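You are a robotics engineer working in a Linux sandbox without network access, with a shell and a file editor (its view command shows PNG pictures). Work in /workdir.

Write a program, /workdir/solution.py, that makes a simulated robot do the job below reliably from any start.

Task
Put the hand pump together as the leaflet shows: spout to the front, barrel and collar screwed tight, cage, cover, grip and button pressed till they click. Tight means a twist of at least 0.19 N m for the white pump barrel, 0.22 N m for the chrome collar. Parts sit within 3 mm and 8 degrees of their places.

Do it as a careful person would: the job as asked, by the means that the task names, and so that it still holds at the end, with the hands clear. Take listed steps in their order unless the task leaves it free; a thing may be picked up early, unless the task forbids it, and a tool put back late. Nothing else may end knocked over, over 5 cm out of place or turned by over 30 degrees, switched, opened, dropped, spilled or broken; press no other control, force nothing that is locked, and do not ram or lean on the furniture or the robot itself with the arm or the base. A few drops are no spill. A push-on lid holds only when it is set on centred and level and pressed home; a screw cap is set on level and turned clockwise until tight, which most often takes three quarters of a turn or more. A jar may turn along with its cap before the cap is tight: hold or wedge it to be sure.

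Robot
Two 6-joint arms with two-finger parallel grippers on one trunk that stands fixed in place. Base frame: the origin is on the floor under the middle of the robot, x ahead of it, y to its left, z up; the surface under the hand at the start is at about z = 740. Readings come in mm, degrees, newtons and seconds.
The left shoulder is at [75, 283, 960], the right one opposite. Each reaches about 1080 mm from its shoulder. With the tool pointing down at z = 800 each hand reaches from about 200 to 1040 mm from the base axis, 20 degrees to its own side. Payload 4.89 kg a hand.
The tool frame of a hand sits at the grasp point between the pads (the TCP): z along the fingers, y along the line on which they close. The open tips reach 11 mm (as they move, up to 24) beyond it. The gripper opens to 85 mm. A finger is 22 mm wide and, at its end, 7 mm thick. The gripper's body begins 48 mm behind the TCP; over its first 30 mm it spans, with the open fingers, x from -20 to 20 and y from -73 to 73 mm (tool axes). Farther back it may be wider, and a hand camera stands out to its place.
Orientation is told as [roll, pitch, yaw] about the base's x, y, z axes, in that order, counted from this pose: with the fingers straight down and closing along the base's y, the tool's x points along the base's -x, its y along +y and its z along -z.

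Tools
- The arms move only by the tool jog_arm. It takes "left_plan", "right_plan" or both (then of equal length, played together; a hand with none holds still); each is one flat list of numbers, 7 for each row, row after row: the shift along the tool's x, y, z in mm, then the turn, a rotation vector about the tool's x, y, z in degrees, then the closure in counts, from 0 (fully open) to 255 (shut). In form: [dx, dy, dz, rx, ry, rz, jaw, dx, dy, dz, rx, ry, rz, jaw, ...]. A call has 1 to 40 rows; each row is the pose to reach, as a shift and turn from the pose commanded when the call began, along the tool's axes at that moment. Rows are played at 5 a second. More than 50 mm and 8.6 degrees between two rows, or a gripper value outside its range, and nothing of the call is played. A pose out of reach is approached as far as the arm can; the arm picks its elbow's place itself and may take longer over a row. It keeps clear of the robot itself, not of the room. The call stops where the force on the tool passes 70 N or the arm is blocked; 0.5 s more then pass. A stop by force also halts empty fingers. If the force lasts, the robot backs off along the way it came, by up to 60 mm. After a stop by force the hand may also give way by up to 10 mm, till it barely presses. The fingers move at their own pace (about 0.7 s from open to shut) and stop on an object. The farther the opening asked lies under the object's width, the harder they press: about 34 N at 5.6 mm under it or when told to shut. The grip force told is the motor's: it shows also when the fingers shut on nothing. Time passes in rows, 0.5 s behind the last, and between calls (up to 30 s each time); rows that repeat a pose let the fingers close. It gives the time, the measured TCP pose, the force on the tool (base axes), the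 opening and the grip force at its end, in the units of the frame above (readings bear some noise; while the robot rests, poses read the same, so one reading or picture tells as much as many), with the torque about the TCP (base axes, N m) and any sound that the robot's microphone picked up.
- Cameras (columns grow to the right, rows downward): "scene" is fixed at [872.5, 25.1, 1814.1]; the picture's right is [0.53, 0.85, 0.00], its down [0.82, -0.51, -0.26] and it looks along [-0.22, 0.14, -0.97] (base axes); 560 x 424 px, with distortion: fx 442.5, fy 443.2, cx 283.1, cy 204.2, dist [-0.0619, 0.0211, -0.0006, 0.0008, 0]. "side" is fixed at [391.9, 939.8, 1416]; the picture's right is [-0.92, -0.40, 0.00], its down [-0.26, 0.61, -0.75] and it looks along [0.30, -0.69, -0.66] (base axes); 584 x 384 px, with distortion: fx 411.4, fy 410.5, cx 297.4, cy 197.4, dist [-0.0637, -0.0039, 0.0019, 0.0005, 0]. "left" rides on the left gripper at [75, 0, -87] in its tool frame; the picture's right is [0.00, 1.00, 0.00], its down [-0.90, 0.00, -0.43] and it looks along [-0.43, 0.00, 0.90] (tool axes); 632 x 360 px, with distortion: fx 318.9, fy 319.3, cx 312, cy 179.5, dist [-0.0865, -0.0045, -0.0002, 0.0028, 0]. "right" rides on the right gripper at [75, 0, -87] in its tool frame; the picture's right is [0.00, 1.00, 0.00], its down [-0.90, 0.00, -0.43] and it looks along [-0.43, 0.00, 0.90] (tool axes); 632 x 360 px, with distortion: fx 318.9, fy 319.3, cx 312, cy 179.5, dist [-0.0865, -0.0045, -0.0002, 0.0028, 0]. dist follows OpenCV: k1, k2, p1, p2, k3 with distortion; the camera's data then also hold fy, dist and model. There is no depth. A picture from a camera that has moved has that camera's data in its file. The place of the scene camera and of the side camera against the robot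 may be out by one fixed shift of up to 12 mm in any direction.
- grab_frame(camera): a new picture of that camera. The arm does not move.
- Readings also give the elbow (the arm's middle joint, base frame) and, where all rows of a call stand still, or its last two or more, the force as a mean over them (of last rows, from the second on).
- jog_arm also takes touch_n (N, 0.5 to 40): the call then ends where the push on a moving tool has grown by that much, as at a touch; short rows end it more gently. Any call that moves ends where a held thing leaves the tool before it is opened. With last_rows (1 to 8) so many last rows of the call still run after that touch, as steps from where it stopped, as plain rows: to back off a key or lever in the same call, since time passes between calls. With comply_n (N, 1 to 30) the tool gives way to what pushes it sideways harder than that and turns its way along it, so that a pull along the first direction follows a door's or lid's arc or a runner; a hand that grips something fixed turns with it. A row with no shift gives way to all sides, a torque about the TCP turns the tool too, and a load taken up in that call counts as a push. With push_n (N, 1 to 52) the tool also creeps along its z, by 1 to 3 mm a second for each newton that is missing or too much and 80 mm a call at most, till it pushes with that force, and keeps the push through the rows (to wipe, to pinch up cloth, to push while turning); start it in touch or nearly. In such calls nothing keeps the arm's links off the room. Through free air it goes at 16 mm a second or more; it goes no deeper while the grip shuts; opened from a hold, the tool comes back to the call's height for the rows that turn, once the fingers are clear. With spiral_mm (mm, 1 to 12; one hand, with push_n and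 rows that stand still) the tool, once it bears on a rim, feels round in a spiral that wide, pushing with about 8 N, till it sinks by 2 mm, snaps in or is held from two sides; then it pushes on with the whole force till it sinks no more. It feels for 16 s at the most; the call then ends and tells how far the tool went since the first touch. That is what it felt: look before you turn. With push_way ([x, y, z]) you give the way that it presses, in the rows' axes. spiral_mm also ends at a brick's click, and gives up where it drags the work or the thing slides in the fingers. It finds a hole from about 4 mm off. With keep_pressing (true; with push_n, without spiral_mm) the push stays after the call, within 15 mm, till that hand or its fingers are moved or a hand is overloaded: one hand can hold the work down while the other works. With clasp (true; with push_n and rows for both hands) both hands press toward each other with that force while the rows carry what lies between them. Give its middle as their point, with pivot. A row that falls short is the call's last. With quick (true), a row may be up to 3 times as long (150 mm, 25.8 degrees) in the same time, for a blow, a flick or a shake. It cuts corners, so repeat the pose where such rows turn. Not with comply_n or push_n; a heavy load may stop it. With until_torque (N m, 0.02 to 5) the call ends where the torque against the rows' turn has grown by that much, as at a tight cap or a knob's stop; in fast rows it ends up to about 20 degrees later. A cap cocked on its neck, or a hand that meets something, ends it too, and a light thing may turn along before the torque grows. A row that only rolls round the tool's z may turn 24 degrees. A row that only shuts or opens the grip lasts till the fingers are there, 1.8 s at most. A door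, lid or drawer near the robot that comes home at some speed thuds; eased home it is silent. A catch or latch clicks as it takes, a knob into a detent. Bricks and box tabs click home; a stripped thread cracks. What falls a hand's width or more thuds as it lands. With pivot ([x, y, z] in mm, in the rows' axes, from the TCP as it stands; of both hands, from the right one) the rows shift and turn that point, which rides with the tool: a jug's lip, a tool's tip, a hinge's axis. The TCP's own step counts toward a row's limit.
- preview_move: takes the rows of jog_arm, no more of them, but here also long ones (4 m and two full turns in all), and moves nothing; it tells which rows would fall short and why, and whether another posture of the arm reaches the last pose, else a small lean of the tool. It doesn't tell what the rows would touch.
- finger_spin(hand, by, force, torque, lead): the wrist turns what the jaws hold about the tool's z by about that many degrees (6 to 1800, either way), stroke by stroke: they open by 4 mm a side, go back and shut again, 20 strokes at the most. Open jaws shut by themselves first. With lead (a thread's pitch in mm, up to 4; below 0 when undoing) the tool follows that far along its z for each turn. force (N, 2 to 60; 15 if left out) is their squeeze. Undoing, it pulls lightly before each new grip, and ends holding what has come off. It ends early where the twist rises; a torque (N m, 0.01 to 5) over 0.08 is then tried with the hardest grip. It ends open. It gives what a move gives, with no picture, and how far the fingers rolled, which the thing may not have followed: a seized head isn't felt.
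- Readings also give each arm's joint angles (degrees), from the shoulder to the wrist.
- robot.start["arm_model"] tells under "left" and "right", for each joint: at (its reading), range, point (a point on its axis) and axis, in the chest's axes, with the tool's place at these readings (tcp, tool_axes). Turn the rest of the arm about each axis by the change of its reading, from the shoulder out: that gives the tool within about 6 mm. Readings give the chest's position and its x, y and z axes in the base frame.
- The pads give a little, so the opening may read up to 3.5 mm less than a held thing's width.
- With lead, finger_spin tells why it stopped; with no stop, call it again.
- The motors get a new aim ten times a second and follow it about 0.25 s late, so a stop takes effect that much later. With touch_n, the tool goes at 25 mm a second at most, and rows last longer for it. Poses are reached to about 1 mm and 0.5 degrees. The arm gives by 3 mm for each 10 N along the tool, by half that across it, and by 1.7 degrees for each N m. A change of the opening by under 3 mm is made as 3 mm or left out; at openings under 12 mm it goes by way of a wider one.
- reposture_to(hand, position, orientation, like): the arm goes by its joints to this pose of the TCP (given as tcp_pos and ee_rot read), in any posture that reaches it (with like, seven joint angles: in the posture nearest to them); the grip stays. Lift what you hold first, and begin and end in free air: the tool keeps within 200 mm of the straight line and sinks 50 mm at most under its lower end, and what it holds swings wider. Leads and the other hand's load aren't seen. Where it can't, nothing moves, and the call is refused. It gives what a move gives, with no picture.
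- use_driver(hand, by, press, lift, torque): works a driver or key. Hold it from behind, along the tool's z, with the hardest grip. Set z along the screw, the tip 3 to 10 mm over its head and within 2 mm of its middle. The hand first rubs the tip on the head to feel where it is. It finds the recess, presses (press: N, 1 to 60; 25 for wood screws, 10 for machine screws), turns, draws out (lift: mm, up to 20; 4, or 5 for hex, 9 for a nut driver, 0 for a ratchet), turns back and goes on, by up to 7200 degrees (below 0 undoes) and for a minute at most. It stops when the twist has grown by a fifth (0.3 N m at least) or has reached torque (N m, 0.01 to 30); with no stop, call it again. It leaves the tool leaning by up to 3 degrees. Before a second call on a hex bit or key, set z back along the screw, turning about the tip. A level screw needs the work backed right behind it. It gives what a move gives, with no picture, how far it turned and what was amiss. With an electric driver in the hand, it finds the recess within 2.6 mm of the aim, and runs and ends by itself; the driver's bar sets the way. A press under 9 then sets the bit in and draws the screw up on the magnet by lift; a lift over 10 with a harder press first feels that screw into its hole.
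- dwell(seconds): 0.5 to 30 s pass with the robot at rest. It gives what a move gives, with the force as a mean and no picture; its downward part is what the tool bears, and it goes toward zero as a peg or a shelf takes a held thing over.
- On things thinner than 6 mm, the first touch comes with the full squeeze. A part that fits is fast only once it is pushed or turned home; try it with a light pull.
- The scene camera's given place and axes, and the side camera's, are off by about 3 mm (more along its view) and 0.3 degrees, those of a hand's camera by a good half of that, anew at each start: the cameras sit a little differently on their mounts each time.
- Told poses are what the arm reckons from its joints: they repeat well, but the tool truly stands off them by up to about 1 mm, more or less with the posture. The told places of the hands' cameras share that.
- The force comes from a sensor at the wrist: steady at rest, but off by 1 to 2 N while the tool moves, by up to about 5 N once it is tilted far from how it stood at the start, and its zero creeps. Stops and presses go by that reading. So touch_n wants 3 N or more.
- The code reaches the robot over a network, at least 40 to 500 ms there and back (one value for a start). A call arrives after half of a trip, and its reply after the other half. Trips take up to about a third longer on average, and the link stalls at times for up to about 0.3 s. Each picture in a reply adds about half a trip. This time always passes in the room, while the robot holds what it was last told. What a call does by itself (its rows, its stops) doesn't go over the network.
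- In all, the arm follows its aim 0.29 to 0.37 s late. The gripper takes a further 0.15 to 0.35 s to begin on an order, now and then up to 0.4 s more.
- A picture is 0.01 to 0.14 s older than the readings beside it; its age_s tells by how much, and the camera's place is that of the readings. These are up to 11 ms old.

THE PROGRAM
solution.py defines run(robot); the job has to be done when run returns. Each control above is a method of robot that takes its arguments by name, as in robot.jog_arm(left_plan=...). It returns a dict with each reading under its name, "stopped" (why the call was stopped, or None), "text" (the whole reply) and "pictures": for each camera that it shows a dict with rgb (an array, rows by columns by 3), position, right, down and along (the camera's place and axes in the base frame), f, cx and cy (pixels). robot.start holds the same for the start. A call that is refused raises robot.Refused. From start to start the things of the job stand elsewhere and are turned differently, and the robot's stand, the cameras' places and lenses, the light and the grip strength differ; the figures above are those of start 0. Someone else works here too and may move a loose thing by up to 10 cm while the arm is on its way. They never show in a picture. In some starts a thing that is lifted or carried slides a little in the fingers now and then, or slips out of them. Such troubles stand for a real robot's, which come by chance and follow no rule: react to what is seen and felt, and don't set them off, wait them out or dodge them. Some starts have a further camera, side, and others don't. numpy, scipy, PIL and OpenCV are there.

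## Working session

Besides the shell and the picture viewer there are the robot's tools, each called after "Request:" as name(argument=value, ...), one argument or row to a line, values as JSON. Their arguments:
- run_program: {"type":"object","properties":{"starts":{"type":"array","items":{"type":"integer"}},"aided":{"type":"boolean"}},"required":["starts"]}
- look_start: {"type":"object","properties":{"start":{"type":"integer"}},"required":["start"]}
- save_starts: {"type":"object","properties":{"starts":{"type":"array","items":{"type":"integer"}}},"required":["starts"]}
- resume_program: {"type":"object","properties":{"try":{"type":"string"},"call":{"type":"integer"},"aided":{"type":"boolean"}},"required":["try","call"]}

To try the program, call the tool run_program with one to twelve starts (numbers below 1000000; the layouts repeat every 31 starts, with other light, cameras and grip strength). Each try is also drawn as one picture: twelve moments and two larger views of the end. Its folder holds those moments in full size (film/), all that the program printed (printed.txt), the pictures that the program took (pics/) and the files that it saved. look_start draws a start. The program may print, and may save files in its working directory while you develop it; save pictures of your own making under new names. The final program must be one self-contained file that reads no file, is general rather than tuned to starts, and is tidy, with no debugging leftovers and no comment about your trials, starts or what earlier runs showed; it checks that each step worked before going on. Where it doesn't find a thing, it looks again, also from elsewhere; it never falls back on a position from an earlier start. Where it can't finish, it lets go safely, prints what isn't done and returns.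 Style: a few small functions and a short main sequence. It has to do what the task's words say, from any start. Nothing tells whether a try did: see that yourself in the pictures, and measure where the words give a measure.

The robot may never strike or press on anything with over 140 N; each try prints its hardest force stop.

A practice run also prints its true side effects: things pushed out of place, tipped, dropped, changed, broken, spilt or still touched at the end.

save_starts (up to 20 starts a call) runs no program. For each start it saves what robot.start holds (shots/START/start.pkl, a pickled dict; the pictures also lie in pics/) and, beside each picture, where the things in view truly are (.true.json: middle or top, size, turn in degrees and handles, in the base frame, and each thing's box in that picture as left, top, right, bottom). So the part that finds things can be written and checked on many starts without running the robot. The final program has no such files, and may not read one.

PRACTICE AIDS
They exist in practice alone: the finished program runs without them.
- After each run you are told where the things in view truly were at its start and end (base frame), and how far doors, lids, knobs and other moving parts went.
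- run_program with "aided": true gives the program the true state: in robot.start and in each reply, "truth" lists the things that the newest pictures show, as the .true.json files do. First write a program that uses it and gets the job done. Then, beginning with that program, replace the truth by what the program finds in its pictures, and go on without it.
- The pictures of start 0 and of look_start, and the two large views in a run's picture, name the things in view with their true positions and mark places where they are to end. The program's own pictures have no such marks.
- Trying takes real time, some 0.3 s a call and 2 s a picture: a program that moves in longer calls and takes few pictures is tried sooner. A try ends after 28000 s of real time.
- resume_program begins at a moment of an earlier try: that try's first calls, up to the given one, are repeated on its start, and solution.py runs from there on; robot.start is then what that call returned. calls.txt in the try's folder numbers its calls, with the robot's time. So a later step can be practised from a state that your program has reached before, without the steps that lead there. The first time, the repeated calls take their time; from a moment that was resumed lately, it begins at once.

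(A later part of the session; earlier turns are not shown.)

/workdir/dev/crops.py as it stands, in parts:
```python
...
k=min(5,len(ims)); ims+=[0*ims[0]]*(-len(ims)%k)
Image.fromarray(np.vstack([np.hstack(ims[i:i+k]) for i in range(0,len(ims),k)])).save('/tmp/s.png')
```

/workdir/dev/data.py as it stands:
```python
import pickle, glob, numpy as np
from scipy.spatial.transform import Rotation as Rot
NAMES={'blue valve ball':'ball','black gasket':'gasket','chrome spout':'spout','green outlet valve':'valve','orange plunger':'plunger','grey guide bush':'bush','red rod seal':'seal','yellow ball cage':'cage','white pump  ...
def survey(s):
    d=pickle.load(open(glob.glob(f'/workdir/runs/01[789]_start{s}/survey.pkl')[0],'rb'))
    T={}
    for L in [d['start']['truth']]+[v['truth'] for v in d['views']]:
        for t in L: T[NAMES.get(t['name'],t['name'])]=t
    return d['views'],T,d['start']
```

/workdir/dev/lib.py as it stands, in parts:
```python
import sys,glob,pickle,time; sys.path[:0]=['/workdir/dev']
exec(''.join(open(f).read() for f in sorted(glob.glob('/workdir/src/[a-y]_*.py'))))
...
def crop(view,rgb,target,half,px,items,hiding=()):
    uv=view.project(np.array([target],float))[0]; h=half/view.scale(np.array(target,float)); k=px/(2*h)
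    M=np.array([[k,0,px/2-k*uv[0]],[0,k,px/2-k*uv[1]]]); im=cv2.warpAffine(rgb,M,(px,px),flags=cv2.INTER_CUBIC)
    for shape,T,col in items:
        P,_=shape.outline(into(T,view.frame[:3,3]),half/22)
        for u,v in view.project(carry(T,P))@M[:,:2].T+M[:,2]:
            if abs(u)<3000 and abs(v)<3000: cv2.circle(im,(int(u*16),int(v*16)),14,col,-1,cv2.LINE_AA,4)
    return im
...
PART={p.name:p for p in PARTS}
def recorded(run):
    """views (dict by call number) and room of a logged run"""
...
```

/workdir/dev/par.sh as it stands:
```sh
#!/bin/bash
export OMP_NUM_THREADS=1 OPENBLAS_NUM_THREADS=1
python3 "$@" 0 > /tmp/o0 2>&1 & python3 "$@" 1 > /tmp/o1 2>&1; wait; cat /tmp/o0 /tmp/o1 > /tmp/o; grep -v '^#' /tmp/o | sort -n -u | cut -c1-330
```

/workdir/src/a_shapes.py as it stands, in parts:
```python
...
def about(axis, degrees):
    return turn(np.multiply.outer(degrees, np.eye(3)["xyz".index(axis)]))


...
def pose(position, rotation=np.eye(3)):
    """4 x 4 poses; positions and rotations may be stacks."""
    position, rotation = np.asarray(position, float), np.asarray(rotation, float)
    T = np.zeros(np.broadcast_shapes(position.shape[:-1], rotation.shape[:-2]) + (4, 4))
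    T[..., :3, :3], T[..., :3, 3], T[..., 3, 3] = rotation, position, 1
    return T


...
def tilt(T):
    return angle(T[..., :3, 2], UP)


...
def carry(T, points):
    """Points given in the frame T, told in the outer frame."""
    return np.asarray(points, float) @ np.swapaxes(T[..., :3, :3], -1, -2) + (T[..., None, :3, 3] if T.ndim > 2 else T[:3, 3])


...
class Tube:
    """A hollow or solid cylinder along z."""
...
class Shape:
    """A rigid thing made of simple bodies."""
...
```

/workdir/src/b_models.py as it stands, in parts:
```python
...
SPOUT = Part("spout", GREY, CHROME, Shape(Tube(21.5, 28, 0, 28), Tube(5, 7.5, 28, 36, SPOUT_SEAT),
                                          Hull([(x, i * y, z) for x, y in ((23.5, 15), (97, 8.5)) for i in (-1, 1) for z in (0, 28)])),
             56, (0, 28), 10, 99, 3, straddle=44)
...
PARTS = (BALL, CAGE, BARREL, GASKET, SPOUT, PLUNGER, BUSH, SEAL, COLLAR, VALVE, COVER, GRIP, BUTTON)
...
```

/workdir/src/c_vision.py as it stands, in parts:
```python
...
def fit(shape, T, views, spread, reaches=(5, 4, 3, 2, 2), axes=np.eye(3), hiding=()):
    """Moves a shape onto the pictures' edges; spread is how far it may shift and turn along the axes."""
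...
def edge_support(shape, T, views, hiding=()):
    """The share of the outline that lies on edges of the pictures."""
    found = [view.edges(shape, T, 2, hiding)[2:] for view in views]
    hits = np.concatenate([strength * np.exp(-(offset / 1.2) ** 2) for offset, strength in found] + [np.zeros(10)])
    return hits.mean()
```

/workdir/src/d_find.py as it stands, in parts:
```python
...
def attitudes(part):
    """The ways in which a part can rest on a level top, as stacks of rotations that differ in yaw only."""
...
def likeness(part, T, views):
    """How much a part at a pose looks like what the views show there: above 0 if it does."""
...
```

Request:
run_program(
  starts=[0,13,20,29,4,14,26,27,12,25],
  aided=true,
)

```text
start 0: the program ran to its end; ended at 237 s after 100 calls; force stops 0; side effects: none; picture: runs/025_start0/film.png
truly, at the start (base frame, mm): blue valve ball middle [738.0, 129.0, 748.0], turned 131.0 degrees; black gasket middle [678.0, 129.0, 748.0], turned -75.0 degrees; chrome spout middle [685.0, 623.0, 758.0], turned 79.0 degrees; green outlet valve middle [925.0, 129.0, 749.0], turned 128.0 degrees; orange plunger middle [578.0, 36.0, 789.0], turned -95.0 degrees; grey guide bush middle [766.0, -77.0, 756.0], turned -173.0 degrees; red rod seal middle [881.0, 105.0, 750.0], turned 71.0 degrees; yellow ball cage middle [626.0, 3.0, 759.0], turned 95.0 degrees; white pump barrel middle [647.0, 361.0, 767.0], turned -32.0 degrees; chrome valve cover middle [691.0, -155.0, 752.0], turned -5.0 degrees; chrome collar middle [774.0, 70.0, 765.0], turned -90.0 degrees; black ribbed grip middle [712.0, 475.0, 750.0], turned 137.0 degrees; grey grip button middle [779.0, -10.0, 763.0], turned -90.0 degrees;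 hand pump leaflet middle [893.0, 464.0, 873.0], turned -89.0 degrees; small draining board middle [744.0, -5.0, 750.0], turned -90.0 degrees
truly, at the end (base frame, mm): blue valve ball middle [738.0, 129.0, 748.0], turned 131.0 degrees; black gasket middle [678.0, 129.0, 748.0], turned -75.0 degrees; chrome spout middle [685.0, 623.0, 758.0], turned 79.0 degrees; green outlet valve middle [925.0, 129.0, 749.0], turned 128.0 degrees; orange plunger middle [578.0, 36.0, 789.0], turned -95.0 degrees; grey guide bush middle [766.0, -77.0, 756.0], turned -173.0 degrees; red rod seal middle [881.0, 105.0, 750.0], turned 71.0 degrees; yellow ball cage middle [626.0, 3.0, 759.0], turned 95.0 degrees; white pump barrel middle [647.0, 361.0, 767.0], turned -32.0 degrees; chrome valve cover middle [691.0, -155.0, 752.0], turned -5.0 degrees; chrome collar middle [774.0, 70.0, 765.0], turned -90.0 degrees; black ribbed grip middle [712.0, 475.0, 750.0], turned 137.0 degrees; grey grip button middle [779.0, -10.0, 763.0], turned -90.0 degrees; small draining board middle [744.0, -5.0, 750.0], turned -90.0 degrees

start 13: the program ran to its end; ended at 224 s after 100 calls; force stops 0; side effects: none; picture: runs/025_start13/film.png
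truly, at the start (base frame, mm): blue valve ball middle [606.0, 240.0, 748.0], turned 56.0 degrees; black gasket middle [962.0, -133.0, 742.0], turned 116.0 degrees; chrome spout middle [715.0, 514.0, 758.0], turned -48.0 degrees; green outlet valve middle [1007.0, 36.0, 749.0], turned 173.0 degrees; orange plunger middle [956.0, 161.0, 789.0], turned 160.0 degrees; grey guide bush middle [832.0, -141.0, 756.0], turned -36.0 degrees; red rod seal middle [624.0, 157.0, 742.0], turned 145.0 degrees; yellow ball cage middle [672.0, -34.0, 759.0], turned -88.0 degrees; white pump barrel middle [706.0, 272.0, 785.0], turned -67.0 degrees; chrome valve cover middle [738.0, -181.0, 752.0], turned -178.0 degrees; chrome collar middle [803.0, 47.0, 765.0], turned -88.0 degrees; black ribbed grip middle [719.0, 360.0, 750.0], turned -146.0 degrees; grey grip button middle [812.0, -33.0, 763.0], turned -88.0 degrees; small draining board middle [777.0, -29.0, 750.0], turned -88.0 degrees
truly, at the end (base frame, mm): blue valve ball middle [606.0, 240.0, 748.0], turned 56.0 degrees; black gasket middle [962.0, -133.0, 742.0], turned 116.0 degrees; chrome spout middle [715.0, 514.0, 758.0], turned -48.0 degrees; green outlet valve middle [1007.0, 36.0, 749.0], turned 173.0 degrees; orange plunger middle [956.0, 161.0, 789.0], turned 160.0 degrees; grey guide bush middle [832.0, -141.0, 756.0], turned -36.0 degrees; red rod seal middle [624.0, 157.0, 742.0], turned 145.0 degrees; yellow ball cage middle [672.0, -34.0, 759.0], turned -88.0 degrees; white pump barrel middle [706.0, 272.0, 785.0], turned -67.0 degrees; chrome valve cover middle [738.0, -181.0, 752.0], turned -178.0 degrees; chrome collar middle [803.0, 47.0, 765.0], turned -88.0 degrees; black ribbed grip middle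 [719.0, 360.0, 750.0], turned -146.0 degrees; grey grip button middle [812.0, -33.0, 763.0], turned -88.0 degrees; small draining board middle [777.0, -29.0, 750.0], turned -88.0 degrees

start 20: the program ran to its end; ended at 216 s after 100 calls; force stops 0; side effects: none; picture: runs/025_start20/film.png
truly, at the start (base frame, mm): blue valve ball middle [565.0, 11.0, 748.0], turned -116.0 degrees; black gasket middle [840.0, 252.0, 742.0], turned 166.0 degrees; chrome spout middle [667.0, 640.0, 758.0], turned -102.0 degrees; green outlet valve middle [578.0, 73.0, 749.0], turned -64.0 degrees; orange plunger middle [657.0, -105.0, 789.0], turned 170.0 degrees; grey guide bush middle [901.0, 49.0, 753.0], turned -19.0 degrees; red rod seal middle [665.0, 214.0, 742.0], turned 25.0 degrees; yellow ball cage middle [639.0, 45.0, 759.0], turned -90.0 degrees; white pump barrel middle [677.0, 429.0, 785.0], turned -81.0 degrees; chrome valve cover middle [730.0, -101.0, 752.0], turned 1.0 degrees; chrome collar middle [774.0, 120.0, 765.0], turned -90.0 degrees; black ribbed grip middle [633.0, 520.0, 750.0], turned 76.0 degrees; grey grip button middle [779.0, 40.0, 763.0], turned -90.0 degrees; hand pump leaflet middle [887.0, 521.0, 873.0], turned -88.0 degrees; small draining board middle [744.0, 45.0, 750.0], turned -90.0 degrees
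truly, at the end (base frame, mm): blue valve ball middle [565.0, 11.0, 748.0], turned -116.0 degrees; black gasket middle [840.0, 252.0, 742.0], turned 166.0 degrees; chrome spout middle [667.0, 640.0, 758.0], turned -102.0 degrees; green outlet valve middle [578.0, 73.0, 749.0], turned -64.0 degrees; orange plunger middle [657.0, -105.0, 789.0], turned 170.0 degrees; grey guide bush middle [901.0, 49.0, 753.0], turned -19.0 degrees; red rod seal middle [665.0, 214.0, 742.0], turned 25.0 degrees; yellow ball cage middle [639.0, 45.0, 759.0], turned -90.0 degrees; white pump barrel middle [677.0, 429.0, 785.0], turned -81.0 degrees; chrome valve cover middle [730.0, -101.0, 752.0], turned 1.0 degrees; chrome collar middle [774.0, 120.0, 765.0], turned -90.0 degrees; black ribbed grip middle [633.0, 520.0, 750.0], turned 76.0 degrees; grey grip button middle [779.0, 40.0, 763.0], turned -90.0 degrees; small draining board middle [744.0, 45.0, 750.0], turned -90.0 degrees; stove leaflet middle [783.0, 140.0, 493.0], turned -90.0 degrees

start 29: the program ran to its end; ended at 270 s after 103 calls; force stops 0; side effects: none; picture: runs/025_start29/film.png
truly, at the start (base frame, mm): blue valve ball middle [673.0, 143.0, 748.0], turned -21.0 degrees; black gasket middle [973.0, -175.0, 747.0], turned 102.0 degrees; chrome spout middle [760.0, 413.0, 758.0], turned -95.0 degrees; green outlet valve middle [964.0, 19.0, 757.0], turned -122.0 degrees; orange plunger middle [940.0, -70.0, 797.0], turned -72.0 degrees; grey guide bush middle [909.0, 109.0, 748.0], turned -159.0 degrees; red rod seal middle [733.0, -217.0, 747.0], turned 71.0 degrees; yellow ball cage middle [706.0, -81.0, 759.0], turned -93.0 degrees; white pump barrel middle [780.0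, 249.0, 767.0], turned 140.0 degrees; chrome valve cover middle [780.0, -141.0, 759.0], turned -156.0 degrees; chrome collar middle [862.0, -31.0, 765.0], turned -108.0 degrees; black ribbed grip middle [654.0, 311.0, 750.0], turned 109.0 degrees; grey grip button middle [867.0, -97.0, 761.0], turned -151.0 degrees; small draining board middle [810.0, -87.0, 750.0], turned -93.0 degrees
truly, at the end (base frame, mm): blue valve ball middle [673.0, 143.0, 748.0], turned -21.0 degrees; black gasket middle [973.0, -175.0, 747.0], turned 102.0 degrees; chrome spout middle [760.0, 413.0, 758.0], turned -95.0 degrees; green outlet valve middle [964.0, 19.0, 757.0], turned -122.0 degrees; orange plunger middle [940.0, -70.0, 797.0], turned -72.0 degrees; grey guide bush middle [909.0, 109.0, 748.0], turned -159.0 degrees; red rod seal middle [733.0, -217.0, 747.0], turned 71.0 degrees; yellow ball cage middle [706.0, -81.0, 759.0], turned -93.0 degrees; white pump barrel middle [780.0, 249.0, 767.0], turned 140.0 degrees; chrome valve cover middle [780.0, -141.0, 759.0], turned -156.0 degrees; chrome collar middle [862.0, -31.0, 765.0], turned -108.0 degrees; black ribbed grip middle [654.0, 311.0, 750.0], turned 109.0 degrees; grey grip button middle [867.0, -97.0, 761.0], turned -151.0 degrees; small draining board middle [810.0, -87.0, 750.0], turned -93.0 degrees; stove leaflet middle [833.0, -10.0, 493.0], turned -90.0 degrees

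start 4: the program ran to its end; ended at 217 s after 101 calls; force stops 0; side effects: none; picture: runs/025_start4/film.png
truly, at the start (base frame, mm): blue valve ball middle [964.0, -41.0, 748.0], turned 155.0 degrees; black gasket middle [873.0, 120.0, 758.0], turned -115.0 degrees; chrome spout middle [792.0, 621.0, 758.0], turned -14.0 degrees; green outlet valve middle [714.0, 216.0, 749.0], turned -88.0 degrees; orange plunger middle [907.0, 206.0, 789.0], turned -163.0 degrees; grey guide bush middle [982.0, 135.0, 748.0], turned -98.0 degrees; red rod seal middle [874.0, 2.0, 750.0], turned 136.0 degrees; yellow ball cage middle [664.0, 25.0, 759.0], turned -88.0 degrees; white pump barrel middle [764.0, 434.0, 767.0], turned 93.0 degrees; chrome valve cover middle [737.0, -53.0, 759.0], turned -88.0 degrees; chrome collar middle [796.0, 105.0, 765.0], turned -88.0 degrees; black ribbed grip middle [656.0, 432.0, 750.0], turned -89.0 degrees; grey grip button middle [805.0, 42.0, 761.0], turned 22.0 degrees; small draining board middle [769.0, 29.0, 750.0], turned -88.0 degrees; hand pump leaflet middle [947.0, 467.0, 873.0], turned -90.0 degrees
truly, at the end (base frame, mm): blue valve ball middle [964.0, -41.0, 748.0], turned 155.0 degrees; black gasket middle [873.0, 120.0, 758.0], turned -115.0 degrees; chrome spout middle [792.0, 621.0, 758.0], turned -14.0 degrees; green outlet valve middle [714.0, 216.0, 749.0], turned -88.0 degrees; orange plunger middle [907.0, 206.0, 789.0], turned -163.0 degrees; grey guide bush middle [982.0, 135.0, 748.0], turned -98.0 degrees; red rod seal middle [874.0, 2.0, 750.0], turned 136.0 degrees; yellow ball cage middle [664.0, 25.0, 759.0], turned -88.0 degrees; white pump barrel middle [764.0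, 434.0, 767.0], turned 93.0 degrees; chrome valve cover middle [737.0, -53.0, 759.0], turned -88.0 degrees; chrome collar middle [796.0, 105.0, 765.0], turned -88.0 degrees; black ribbed grip middle [656.0, 432.0, 750.0], turned -89.0 degrees; grey grip button middle [805.0, 42.0, 761.0], turned 22.0 degrees; small draining board middle [769.0, 29.0, 750.0], turned -88.0 degrees; stove leaflet middle [833.0, 90.0, 493.0], turned -90.0 degrees; hand pump leaflet middle [947.0, 467.0, 873.0], turned -90.0 degrees

start 14: the program ran to its end; ended at 216 s after 101 calls; force stops 0; side effects: none; picture: runs/025_start14/film.png
truly, at the start (base frame, mm): blue valve ball middle [713.0, 216.0, 748.0], turned 96.0 degrees; black gasket middle [868.0, -74.0, 750.0], turned 15.0 degrees; chrome spout middle [790.0, 589.0, 758.0], turned 85.0 degrees; green outlet valve middle [673.0, 131.0, 749.0], turned 54.0 degrees; orange plunger middle [1046.0, 129.0, 789.0], turned -133.0 degrees; grey guide bush middle [934.0, 20.0, 756.0], turned 16.0 degrees; red rod seal middle [1007.0, 262.0, 742.0], turned -40.0 degrees; yellow ball cage middle [739.0, 45.0, 759.0], turned -90.0 degrees; white pump barrel middle [813.0, 481.0, 767.0], turned -146.0 degrees; chrome valve cover middle [801.0, -93.0, 755.0], turned 94.0 degrees; chrome collar middle [874.0, 120.0, 765.0], turned -90.0 degrees; black ribbed grip middle [713.0, 450.0, 750.0], turned -105.0 degrees; grey grip button middle [879.0, 40.0, 763.0], turned -90.0 degrees
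truly, at the end (base frame, mm): blue valve ball middle [713.0, 216.0, 748.0], turned 96.0 degrees; black gasket middle [868.0, -74.0, 750.0], turned 15.0 degrees; chrome spout middle [790.0, 589.0, 758.0], turned 85.0 degrees; green outlet valve middle [673.0, 131.0, 749.0], turned 54.0 degrees; orange plunger middle [1046.0, 129.0, 789.0], turned -133.0 degrees; grey guide bush middle [934.0, 20.0, 756.0], turned 16.0 degrees; red rod seal middle [1007.0, 262.0, 742.0], turned -40.0 degrees; yellow ball cage middle [739.0, 45.0, 759.0], turned -90.0 degrees; white pump barrel middle [813.0, 481.0, 767.0], turned -146.0 degrees; chrome valve cover middle [801.0, -93.0, 755.0], turned 94.0 degrees; chrome collar middle [874.0, 120.0, 765.0], turned -90.0 degrees; black ribbed grip middle [713.0, 450.0, 750.0], turned -105.0 degrees; grey grip button middle [879.0, 40.0, 763.0], turned -90.0 degrees; small draining board middle [844.0, 45.0, 750.0], turned -90.0 degrees; stove leaflet middle [883.0, 140.0, 493.0], turned -90.0 degrees

start 26: the program ran to its end; ended at 237 s after 100 calls; force stops 0; side effects: none; picture: runs/025_start26/film.png
truly, at the start (base frame, mm): blue valve ball middle [678.0, 291.0, 748.0], turned 70.0 degrees; black gasket middle [962.0, 99.0, 747.0], turned -26.0 degrees; chrome spout middle [764.0, 549.0, 758.0], turned -93.0 degrees; green outlet valve middle [752.0, 156.0, 757.0], turned 123.0 degrees; orange plunger middle [715.0, 235.0, 789.0], turned 85.0 degrees; grey guide bush middle [753.0, -107.0, 748.0], turned 176.0 degrees; red rod seal middle [839.0, 184.0, 742.0], turned 15.0 degrees; yellow ball cage middle [689.0, 45.0, 759.0], turned -90.0 degrees; white pump barrel middle [774.0, 434.0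, 767.0], turned -134.0 degrees; chrome valve cover middle [759.0, -35.0, 759.0], turned -90.0 degrees; chrome collar middle [824.0, 120.0, 765.0], turned -90.0 degrees; black ribbed grip middle [673.0, 412.0, 750.0], turned 148.0 degrees; grey grip button middle [812.0, 21.0, 760.0], turned -113.0 degrees; small draining board middle [794.0, 45.0, 750.0], turned -90.0 degrees
truly, at the end (base frame, mm): blue valve ball middle [678.0, 291.0, 748.0], turned 70.0 degrees; black gasket middle [962.0, 99.0, 747.0], turned -26.0 degrees; chrome spout middle [764.0, 549.0, 758.0], turned -93.0 degrees; green outlet valve middle [752.0, 156.0, 757.0], turned 123.0 degrees; orange plunger middle [715.0, 235.0, 789.0], turned 85.0 degrees; grey guide bush middle [753.0, -107.0, 748.0], turned 176.0 degrees; red rod seal middle [839.0, 184.0, 742.0], turned 15.0 degrees; yellow ball cage middle [689.0, 45.0, 759.0], turned -90.0 degrees; white pump barrel middle [774.0, 434.0, 767.0], turned -134.0 degrees; chrome valve cover middle [759.0, -35.0, 759.0], turned -90.0 degrees; chrome collar middle [824.0, 120.0, 765.0], turned -90.0 degrees; black ribbed grip middle [673.0, 412.0, 750.0], turned 148.0 degrees; grey grip button middle [759.0, 8.0, 755.0], turned -100.0 degrees; small draining board middle [794.0, 45.0, 750.0], turned -90.0 degrees; stove leaflet middle [833.0, 140.0, 493.0], turned -90.0 degrees

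start 27: the program ran to its end; ended at 239 s after 100 calls; force stops 0; side effects: none; picture: runs/025_start27/film.png
truly, at the start (base frame, mm): blue valve ball middle [878.0, 111.0, 748.0], turned -2.0 degrees; black gasket middle [686.0, -191.0, 750.0], turned 80.0 degrees; chrome spout middle [718.0, 485.0, 758.0], turned 44.0 degrees; green outlet valve middle [716.0, 122.0, 749.0], turned -57.0 degrees; orange plunger middle [713.0, 206.0, 789.0], turned 85.0 degrees; grey guide bush middle [726.0, -245.0, 753.0], turned -22.0 degrees; red rod seal middle [641.0, 177.0, 742.0], turned -93.0 degrees; yellow ball cage middle [730.0, -111.0, 759.0], turned -91.0 degrees; white pump barrel middle [767.0, 331.0, 767.0], turned 112.0 degrees; chrome valve cover middle [798.0, -192.0, 759.0], turned -91.0 degrees; chrome collar middle [866.0, -38.0, 765.0], turned -91.0 degrees; black ribbed grip middle [652.0, 315.0, 750.0], turned -150.0 degrees; grey grip button middle [870.0, -118.0, 763.0], turned -91.0 degrees; hand pump leaflet middle [938.0, 370.0, 873.0], turned -90.0 degrees
truly, at the end (base frame, mm): blue valve ball middle [878.0, 111.0, 748.0], turned -2.0 degrees; black gasket middle [686.0, -191.0, 750.0], turned 80.0 degrees; chrome spout middle [718.0, 485.0, 758.0], turned 44.0 degrees; green outlet valve middle [716.0, 122.0, 749.0], turned -57.0 degrees; orange plunger middle [713.0, 206.0, 789.0], turned 85.0 degrees; grey guide bush middle [726.0, -245.0, 753.0], turned -22.0 degrees; red rod seal middle [641.0, 177.0, 742.0], turned -93.0 degrees; yellow ball cage middle [730.0, -111.0, 759.0], turned -91.0 degrees; white pump barrel middle [767.0, 331.0, 767.0], turned 112.0 degrees; chrome valve cover middle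 [798.0, -192.0, 759.0], turned -91.0 degrees; chrome collar middle [866.0, -38.0, 765.0], turned -91.0 degrees; black ribbed grip middle [652.0, 315.0, 750.0], turned -150.0 degrees; grey grip button middle [870.0, -118.0, 763.0], turned -91.0 degrees; small draining board middle [835.0, -112.0, 750.0], turned -91.0 degrees

start 12: the program ran to its end; ended at 237 s after 101 calls; force stops 0; side effects: none; picture: runs/025_start12/film.png
truly, at the start (base frame, mm): blue valve ball middle [682.0, -208.0, 756.0], turned -176.0 degrees; black gasket middle [886.0, -81.0, 754.0], turned -147.0 degrees; chrome spout middle [713.0, 417.0, 758.0], turned -38.0 degrees; green outlet valve middle [624.0, -73.0, 757.0], turned 65.0 degrees; orange plunger middle [997.0, -92.0, 789.0], turned -69.0 degrees; grey guide bush middle [877.0, 124.0, 748.0], turned -164.0 degrees; red rod seal middle [797.0, 38.0, 747.0], turned -73.0 degrees; yellow ball cage middle [664.0, -92.0, 759.0], turned -92.0 degrees; white pump barrel middle [665.0, 231.0, 785.0], turned -90.0 degrees; chrome valve cover middle [731.0, -174.0, 759.0], turned -92.0 degrees; chrome collar middle [801.0, -21.0, 765.0], turned -92.0 degrees; black ribbed grip middle [736.0, 286.0, 750.0], turned 88.0 degrees; grey grip button middle [804.0, -101.0, 763.0], turned -92.0 degrees; small draining board middle [769.0, -95.0, 750.0], turned -92.0 degrees; hand pump leaflet middle [938.0, 370.0, 873.0], turned -90.0 degrees
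truly, at the end (base frame, mm): blue valve ball middle [682.0, -208.0, 756.0], turned -176.0 degrees; black gasket middle [886.0, -81.0, 754.0], turned -147.0 degrees; chrome spout middle [713.0, 417.0, 758.0], turned -38.0 degrees; green outlet valve middle [624.0, -73.0, 757.0], turned 65.0 degrees; orange plunger middle [997.0, -92.0, 789.0], turned -69.0 degrees; grey guide bush middle [877.0, 124.0, 748.0], turned -164.0 degrees; red rod seal middle [797.0, 38.0, 747.0], turned -73.0 degrees; yellow ball cage middle [664.0, -92.0, 759.0], turned -92.0 degrees; white pump barrel middle [665.0, 231.0, 785.0], turned -90.0 degrees; chrome valve cover middle [731.0, -174.0, 759.0], turned -92.0 degrees; chrome collar middle [801.0, -21.0, 765.0], turned -92.0 degrees; black ribbed grip middle [736.0, 286.0, 750.0], turned 88.0 degrees; grey grip button middle [804.0, -101.0, 763.0], turned -92.0 degrees; small draining board middle [769.0, -95.0, 750.0], turned -92.0 degrees

start 25: the program ran to its end; ended at 218 s after 102 calls; force stops 0; side effects: none; picture: runs/025_start25/film.png
truly, at the start (base frame, mm): blue valve ball middle [837.0, -255.0, 756.0], turned 44.0 degrees; black gasket middle [879.0, -143.0, 750.0], turned -8.0 degrees; chrome spout middle [695.0, 364.0, 758.0], turned -63.0 degrees; green outlet valve middle [756.0, -257.0, 757.0], turned -69.0 degrees; orange plunger middle [931.0, 37.0, 789.0], turned -161.0 degrees; grey guide bush middle [937.0, -256.0, 748.0], turned -138.0 degrees; red rod seal middle [850.0, -174.0, 750.0], turned 127.0 degrees; yellow ball cage middle [634.0, -154.0, 759.0], turned -89.0 degrees; white pump barrel middle [721.0, 203.0, 767.0], turned -41.0 degrees; chrome valve cover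 middle [705.0, -233.0, 759.0], turned -89.0 degrees; chrome collar middle [767.0, -76.0, 765.0], turned -89.0 degrees; black ribbed grip middle [602.0, 180.0, 750.0], turned -31.0 degrees; grey grip button middle [774.0, -156.0, 763.0], turned -89.0 degrees; small draining board middle [739.0, -152.0, 750.0], turned -89.0 degrees; hand pump leaflet middle [890.0, 325.0, 873.0], turned -89.0 degrees
truly, at the end (base frame, mm): blue valve ball middle [837.0, -255.0, 756.0], turned 44.0 degrees; black gasket middle [879.0, -143.0, 750.0], turned -8.0 degrees; chrome spout middle [695.0, 364.0, 758.0], turned -63.0 degrees; green outlet valve middle [756.0, -257.0, 757.0], turned -69.0 degrees; orange plunger middle [931.0, 37.0, 789.0], turned -161.0 degrees; grey guide bush middle [937.0, -256.0, 748.0], turned -138.0 degrees; red rod seal middle [850.0, -174.0, 750.0], turned 127.0 degrees; yellow ball cage middle [634.0, -154.0, 759.0], turned -89.0 degrees; white pump barrel middle [721.0, 203.0, 767.0], turned -41.0 degrees; chrome valve cover middle [705.0, -233.0, 759.0], turned -89.0 degrees; chrome collar middle [767.0, -76.0, 765.0], turned -89.0 degrees; black ribbed grip middle [602.0, 180.0, 750.0], turned -31.0 degrees; grey grip button middle [774.0, -156.0, 763.0], turned -89.0 degrees; small draining board middle [739.0, -152.0, 750.0], turned -89.0 degrees
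```

```bash
cd /workdir && cat > dev/tcrops.py <<'E'
import sys; sys.path[:0]=['/workdir/dev']
from lib import *
# tcrops.py part half run run ...  (close-ups tagged with the part)
part,half=PART[sys.argv[1]],float(sys.argv[2]); ims=[]
for run in sys.argv[3:]:
    V,info,room,at=recorded(run)
    for n in [n for n,e in info.items() if e.get('target')==part.name][:2]:
        v=V[n]; e=info[n]; t=e['truth'][part.name]
        im=crop(v,v.rgb,np.array(t['centre']),half,230,[])
        cv2.putText(im,f"{run[9:]} {n} t{t['tilt']}",(3,12),0,0.45,(255,255,0),1); ims.append(im)
k=min(6,len(ims)); ims+=[0*ims[0]]*(-len(ims)%k)
Image.fromarray(np.vstack([np.hstack(ims[i:i+k]) for i in range(0,len(ims),k)])).save('/tmp/s.png')
E
python3 dev/tcrops.py cover 26 025_start{0,13,20,14,29,4,26,27} 024_start9
```

```text
(no output)
```

View /tmp/s.png

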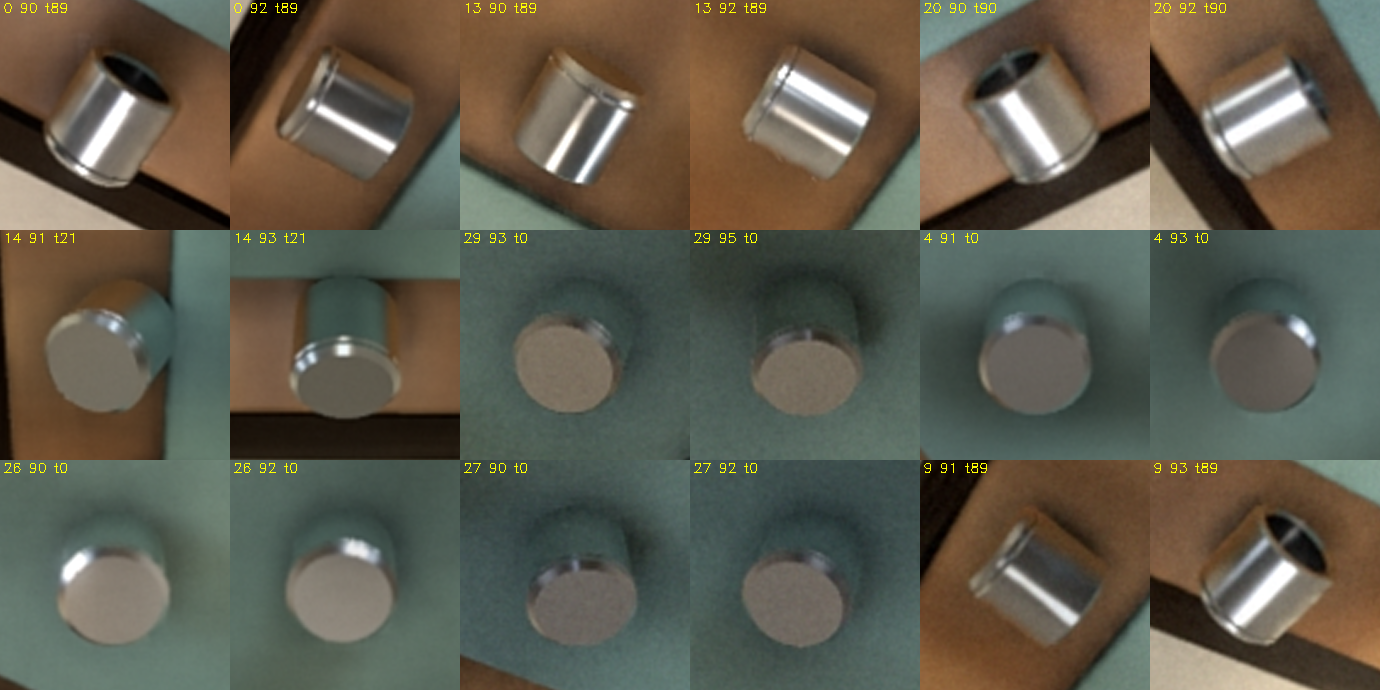

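```bash
cd /workdir && cat > dev/att.py <<'E'
import sys; sys.path[:0]=['/workdir/dev']
from lib import *
RUNS=[f'025_start{s}' for s in (0,13,20,29,4,14,26,27,12,25)]+['024_start8','024_start9']
def closeups(run):
    V,info,room,at=recorded(run)
    for p in PARTS:
        ns=[n for n,e in info.items() if e.get('target')==p.name][:2]
        if ns and p.name in info[ns[-1]]['truth'] and (len(sys.argv)<3 or p.name in sys.argv[1:-1]):
            views=[V[n] for n in ns]; at(ns[-1]); yield p,views,info[ns[-1]]['truth'][p.name],room
if __name__=='__main__':
  for k,run in list(enumerate(RUNS))[int(sys.argv[-1])::2]:
    for p,views,t,room in closeups(run):
        c=np.array(t['centre']); out=[]
        for name,rots in zip('ULF' if p is not SPOUT else 'UF',attitudes(p)):
            best=[]
            for R in rots:
                T=fit(p.shape,pose(c-R@p.shape.middle,R),views,(4,4,3,10,10,10),(7,5,3,2,2))
                best.append((likeness(p,T,views),tilt(T),np.degrees(np.arctan2(T[1,2],T[0,2]))))
            best.sort(reverse=True); b=best[0]; out.append(f"{name}{b[0]:.2f}/{b[1]:.0f}")
            if name=='L' and 60<t['tilt']<120: out.append('az%.0f '%b[2]+'next %.2f/%.0f'%next(((x[0],x[2]) for x in best if abs((x[2]-b[2]+180)%360-180)>40)))
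        print(PARTS.index(p)*100+k,p.name,run[9:],'t%d'%t['tilt'],*out,flush=True)
E
time dev/par.sh dev/att.py cage barrel plunger bush collar valve cover grip button | cut -d' ' -f2- | awk '{if($1!=l){printf "\n%s: ",$1; l=$1}; $1=""; printf "%s |",$0}'
```

```text
cage:  0 t0 U0.92/2 L0.51/90 F0.67/178 | 13 t0 U0.93/1 L0.48/87 F0.68/178 | 20 t0 U0.92/2 L0.48/91 F0.69/178 | 29 t0 U0.91/3 L0.50/90 F0.69/177 | 4 t0 U0.91/2 L0.47/93 F0.67/178 | 14 t0 U0.95/3 L0.49/90 F0.70/177 | 26 t0 U0.92/2 L0.46/91 F0.66/178 | 27 t0 U0.92/2 L0.50/91 F0.69/178 | 12 t0 U0.95/2 L0.47/92 F0.70/178 | 25 t0 U0.87/3 L0.45/90 F0.63/177 | 8 t0 U0.94/2 L0.49/87 F0.70/178 | 9 t0 U0.91/2 L0.48/90 F0.68/178 |
barrel:  0 t99 U-0.20/1 L0.85/99 az-33 next 0.31/141 F-0.22/179 | 13 t0 U0.76/0 L-0.11/100 F0.65/180 | 20 t0 U0.81/0 L-0.14/102 F0.68/180 | 29 t99 U-0.29/0 L0.86/99 az140 next 0.33/-40 F-0.27/180 | 4 t99 U-0.24/2 L0.83/99 az93 next 0.30/-81 F-0.21/178 | 14 t99 U-0.33/1 L0.91/99 az-146 next 0.33/31 F-0.30/179 | 26 t99 U-0.36/1 L0.92/99 az-134 next 0.34/41 F-0.29/179 | 27 t99 U-0.29/0 L0.88/99 az113 next 0.43/-61 F-0.29/180 | 12 t0 U0.79/0 L-0.16/102 F0.68/180 | 25 t99 U-0.29/0 L0.78/99 az-41 next 0.26/131 F-0.28/180 | 8 t99 U-0.30/1 L0.89/99 az-151 next 0.30/30 F-0.32/179 | 9 t0 U0.80/0 L-0.16/100 F0.70/180 |
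plunger:  0 t0 U0.59/0 L-0.54/94 | 13 t0 U0.83/1 L-0.07/94 | 20 t0 U0.41/0 L-0.47/95 | 29 t0 U0.80/0 L-0.35/98 | 4 t0 U0.75/0 L-0.63/95 | 14 t0 U0.72/0 L-0.65/94 | 26 t0 U0.78/0 L-0.61/96 | 27 t0 U0.74/0 L-0.61/95 | 12 t0 U0.73/0 L-0.45/97 | 25 t0 U0.66/0 L-0.63/93 | 8 t0 U0.87/0 L-0.43/96 | 9 t95 U-0.60/1 L0.73/95 az87 next -0.37/-90 |
bush:  0 t0 U0.64/2 L0.11/96 F0.27/172 | 13 t0 U0.73/2 L0.24/94 F0.40/166 | 20 t27 U0.32/5 L0.23/93 F0.30/177 | 29 t0 U0.57/2 L0.13/97 F0.25/167 | 4 t0 U0.83/1 L0.22/98 F0.47/166 | 14 t0 U0.72/1 L0.06/92 F0.37/168 | 26 t0 U0.73/2 L0.01/94 F0.35/164 | 27 t22 U0.29/3 L0.27/93 F0.30/173 | 12 t0 U0.74/1 L0.19/95 F0.39/177 | 25 t0 U0.78/1 L0.33/90 F0.47/164 | 8 t0 U0.78/1 L0.14/95 F0.42/170 | 9 t0 U0.82/1 L0.15/94 F0.41/171 |
collar:  0 t0 U0.71/0 L0.22/91 F0.34/179 | 13 t0 U0.76/1 L0.18/89 F0.35/179 | 20 t0 U0.73/0 L0.23/89 F0.41/180 | 29 t0 U0.72/1 L0.24/89 F0.49/179 | 4 t0 U0.71/0 L0.20/91 F0.28/179 | 14 t0 U0.72/0 L0.16/87 F0.34/179 | 26 t0 U0.71/0 L0.17/89 F0.38/180 | 27 t0 U0.76/1 L0.22/91 F0.45/179 | 12 t0 U0.80/1 L0.19/88 F0.41/179 | 25 t0 U0.40/1 L0.04/89 F-0.01/179 | 8 t0 U0.68/1 L0.17/89 F0.31/179 | 9 t0 U0.67/1 L0.20/90 F0.29/180 |
valve:  0 t0 U0.75/4 L0.35/94 F0.47/169 | 13 t0 U0.75/6 L0.35/80 F0.53/172 | 20 t0 U0.83/3 L0.33/89 F0.63/177 | 29 t0 U0.73/3 L0.33/87 F0.52/170 | 4 t0 U0.79/4 L0.22/91 F0.48/175 | 14 t0 U0.84/4 L0.24/84 F0.61/173 | 26 t0 U0.84/3 L0.31/76 F0.64/176 | 27 t0 U0.75/3 L0.25/87 F0.52/173 | 12 t0 U0.87/3 L0.34/94 F0.58/176 | 25 t0 U0.74/5 L0.29/89 F0.52/170 | 8 t180 U0.01/8 L0.20/93 F0.59/174 | 9 t0 U0.75/3 L0.23/82 F0.51/172 |
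cover:  0 t89 U0.29/7 L0.56/91 az89 next 0.42/-91 F0.31/174 | 13 t89 U0.37/7 L0.55/81 az91 next 0.44/-79 F0.42/174 | 20 t90 U0.35/5 L0.54/98 az89 next 0.52/-92 F0.34/176 | 29 t0 U0.53/7 L0.36/85 F0.46/178 | 4 t0 U0.58/2 L0.35/91 F0.38/178 | 14 t21 U0.45/10 L0.34/83 F0.15/174 | 26 t0 U0.60/1 L0.31/88 F0.41/178 | 27 t0 U0.58/1 L0.39/91 F0.45/179 | 12 t0 U0.59/3 L0.34/85 F0.36/176 | 25 t0 U0.47/7 L0.33/82 F0.36/173 | 8 t0 U0.64/3 L0.34/87 F0.48/177 | 9 t89 U0.26/2 L0.60/86 az85 next 0.45/-96 F0.25/177 |
grip:  0 t0 U0.86/1 L0.26/93 F0.77/178 | 13 t0 U0.83/2 L0.27/91 F0.74/179 | 20 t0 U0.83/0 L0.26/92 F0.77/179 | 29 t0 U0.81/2 L0.31/91 F0.73/179 | 4 t0 U0.83/1 L0.27/92 F0.74/179 | 14 t0 U0.83/1 L0.30/94 F0.73/179 | 26 t0 U0.81/2 L0.19/91 F0.74/178 | 27 t0 U0.85/2 L0.28/92 F0.75/179 | 12 t0 U0.83/1 L0.26/89 F0.74/179 | 25 t0 U0.76/2 L0.14/89 F0.68/179 | 8 t0 U0.82/0 L0.22/89 F0.74/179 | 9 t0 U0.85/0 L0.26/92 F0.79/179 |
button:  0 t0 U0.65/2 L0.44/96 | 13 t0 U0.64/2 L0.40/92 | 20 t0 U0.59/0 L0.37/93 | 29 t28 U0.17/7 L0.23/92 | 4 t25 U0.37/9 L0.29/89 | 14 t0 U0.59/2 L0.35/88 | 26 t0 U0.70/4 L0.29/88 | 27 t0 U0.61/3 L0.42/91 | 12 t0 U0.62/4 L0.44/95 | 25 t0 U0.40/4 L0.35/84 | 8 t0 U0.61/3 L0.42/95 | 9 t0 U0.58/1 L0.40/95 |
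real	0m32.498s
user	1m3.619s
sys	0m0.667s
```

```bash
cd /workdir && python3 dev/tcrops.py button 28 025_start{0,29,4} && cp /tmp/s.png /tmp/s1.png && python3 dev/tcrops.py bush 30 025_start{20,27,0} && cp /tmp/s.png /tmp/s2.png && python3 dev/tcrops.py grip 34 025_start{0,29,4} && cp /tmp/s.png /tmp/s3.png && python3 dev/tcrops.py valve 18 025_start{0,29} 024_start8 && python3 -c "
from PIL import Image; import numpy as np
Image.fromarray(np.vstack([np.array(Image.open(f'/tmp/s{k}.png')) for k in ('1','2','3','')])).save('/tmp/s.png')"
```

```text
(no output)
```

View /tmp/s.png

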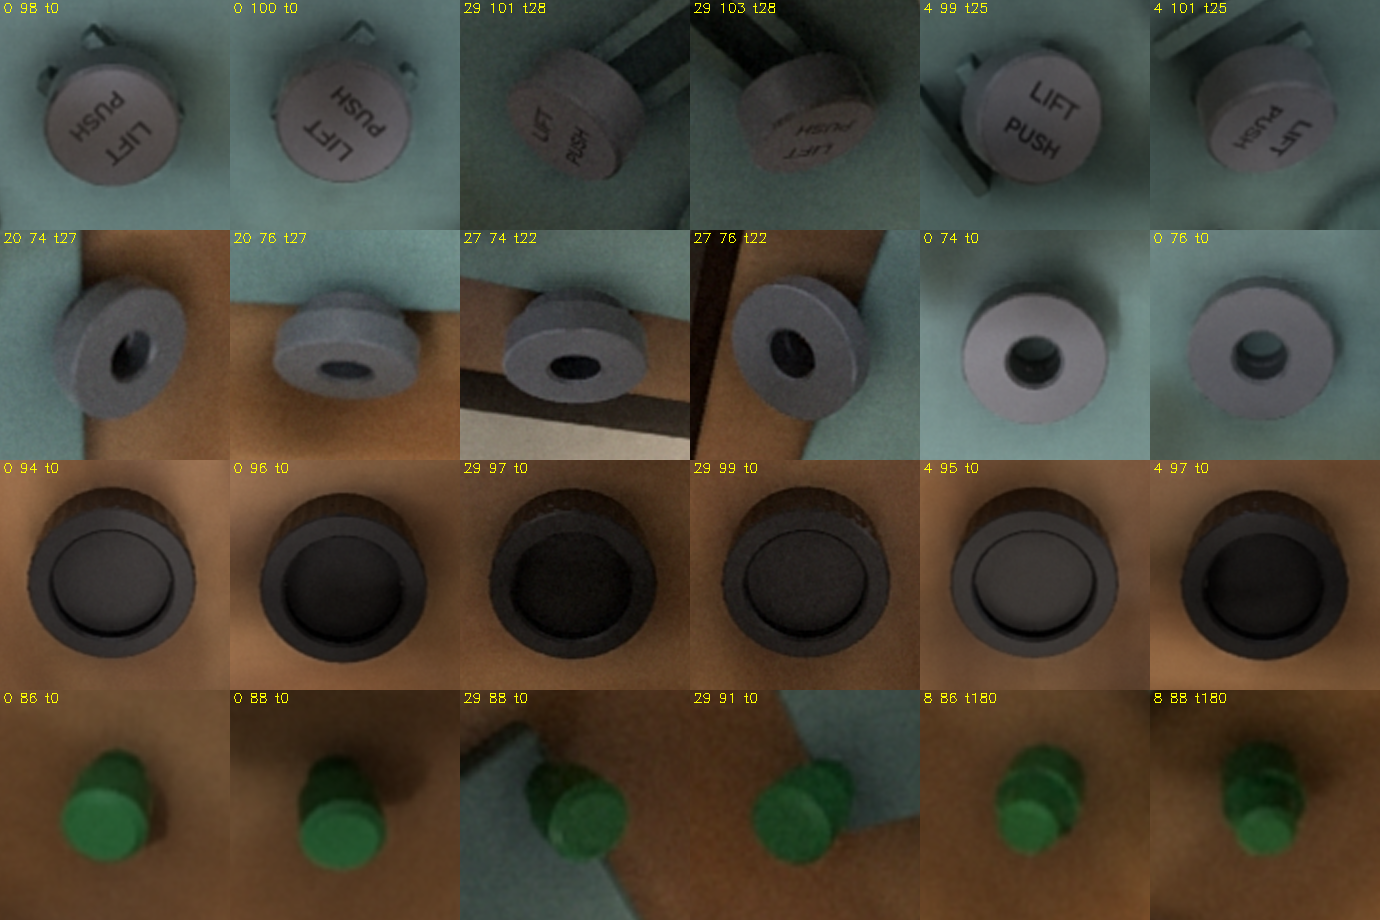

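```bash
cd /workdir && cat > /tmp/a.py <<'E'
import sys; sys.path[:0]=['/workdir/dev']; sys.argv=['x','cover','0']
from att import *
sh=Shape(Tube(9.7,12,0,19),Tube(0,11.9,19,21.5),Tube(0,10.6,21.5,23))
ims=[]
for run,az in (('025_start0',85),('025_start20',91),('024_start9',-90),('025_start4',None)):
    for p,views,t,room in closeups(run):
        c=np.array(t['centre']); print(t)
        best=[]
        for R in ([np.eye(3)] if az is None else [about('z',a)@about('y',90.) for a in (90.,-90.)]):
            T=fit(sh,pose(c-R@sh.middle,R),views,(4,4,3,10,10,10),(7,5,3,2,2)); best.append((edge_support(sh,T,views),T)); print(best[-1][0],carry(T,sh.middle)-c,T[:3,2])
        T=max(best,key=lambda b:b[0])[1]
        ims+=[crop(v,v.rgb,c,20,340,[(sh,T,(255,0,255))]) for v in views]
Image.fromarray(np.vstack([np.hstack(ims[i:i+4]) for i in range(0,len(ims),4)])).save('/tmp/s.png')
E
python3 /tmp/a.py
```

```text
{'name': 'chrome valve cover', 'centre': [691.0, -155.0, 752.0], 'size': [24.0, 24.0, 23.0], 'yaw': -5.0, 'tilt': 89, 'foot_top_z': [737.0, 767.0]}
0.4687143240680673 [-0.49 -0.37 -0.19] [ 0.06  1.   -0.07]
0.6320151146515218 [-0.57 -1.25  0.06] [-0.03 -1.    0.03]
{'name': 'chrome valve cover', 'centre': [730.0, -101.0, 752.0], 'size': [24.0, 24.0, 23.0], 'yaw': 1.0, 'tilt': 90, 'foot_top_z': [737.0, 767.0]}
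0.3091846455810955 [-0.71 -0.15 -0.32] [ 0.04  0.99 -0.15]
0.5235983310773064 [-0.89 -0.77 -0.51] [-0.03 -0.99  0.13]
{'name': 'chrome valve cover', 'centre': [754.0, -198.0, 752.0], 'size': [24.0, 24.0, 23.0], 'yaw': 175.0, 'tilt': 89, 'foot_top_z': [737.0, 767.0]}
0.42905030769409447 [ 0.24  0.88 -0.16] [0.07 1.   0.04]
0.4877481173488332 [-0.3  -0.38  0.15] [-0.07 -1.    0.02]
{'name': 'chrome valve cover', 'centre': [737.0, -53.0, 759.0], 'size': [24.0, 24.0, 23.0], 'yaw': -88.0, 'tilt': 0, 'foot_top_z': [748.0, 771.0]}
0.5556865317172989 [-0.04 -0.1   0.53] [ 0.01 -0.    1.  ]
```

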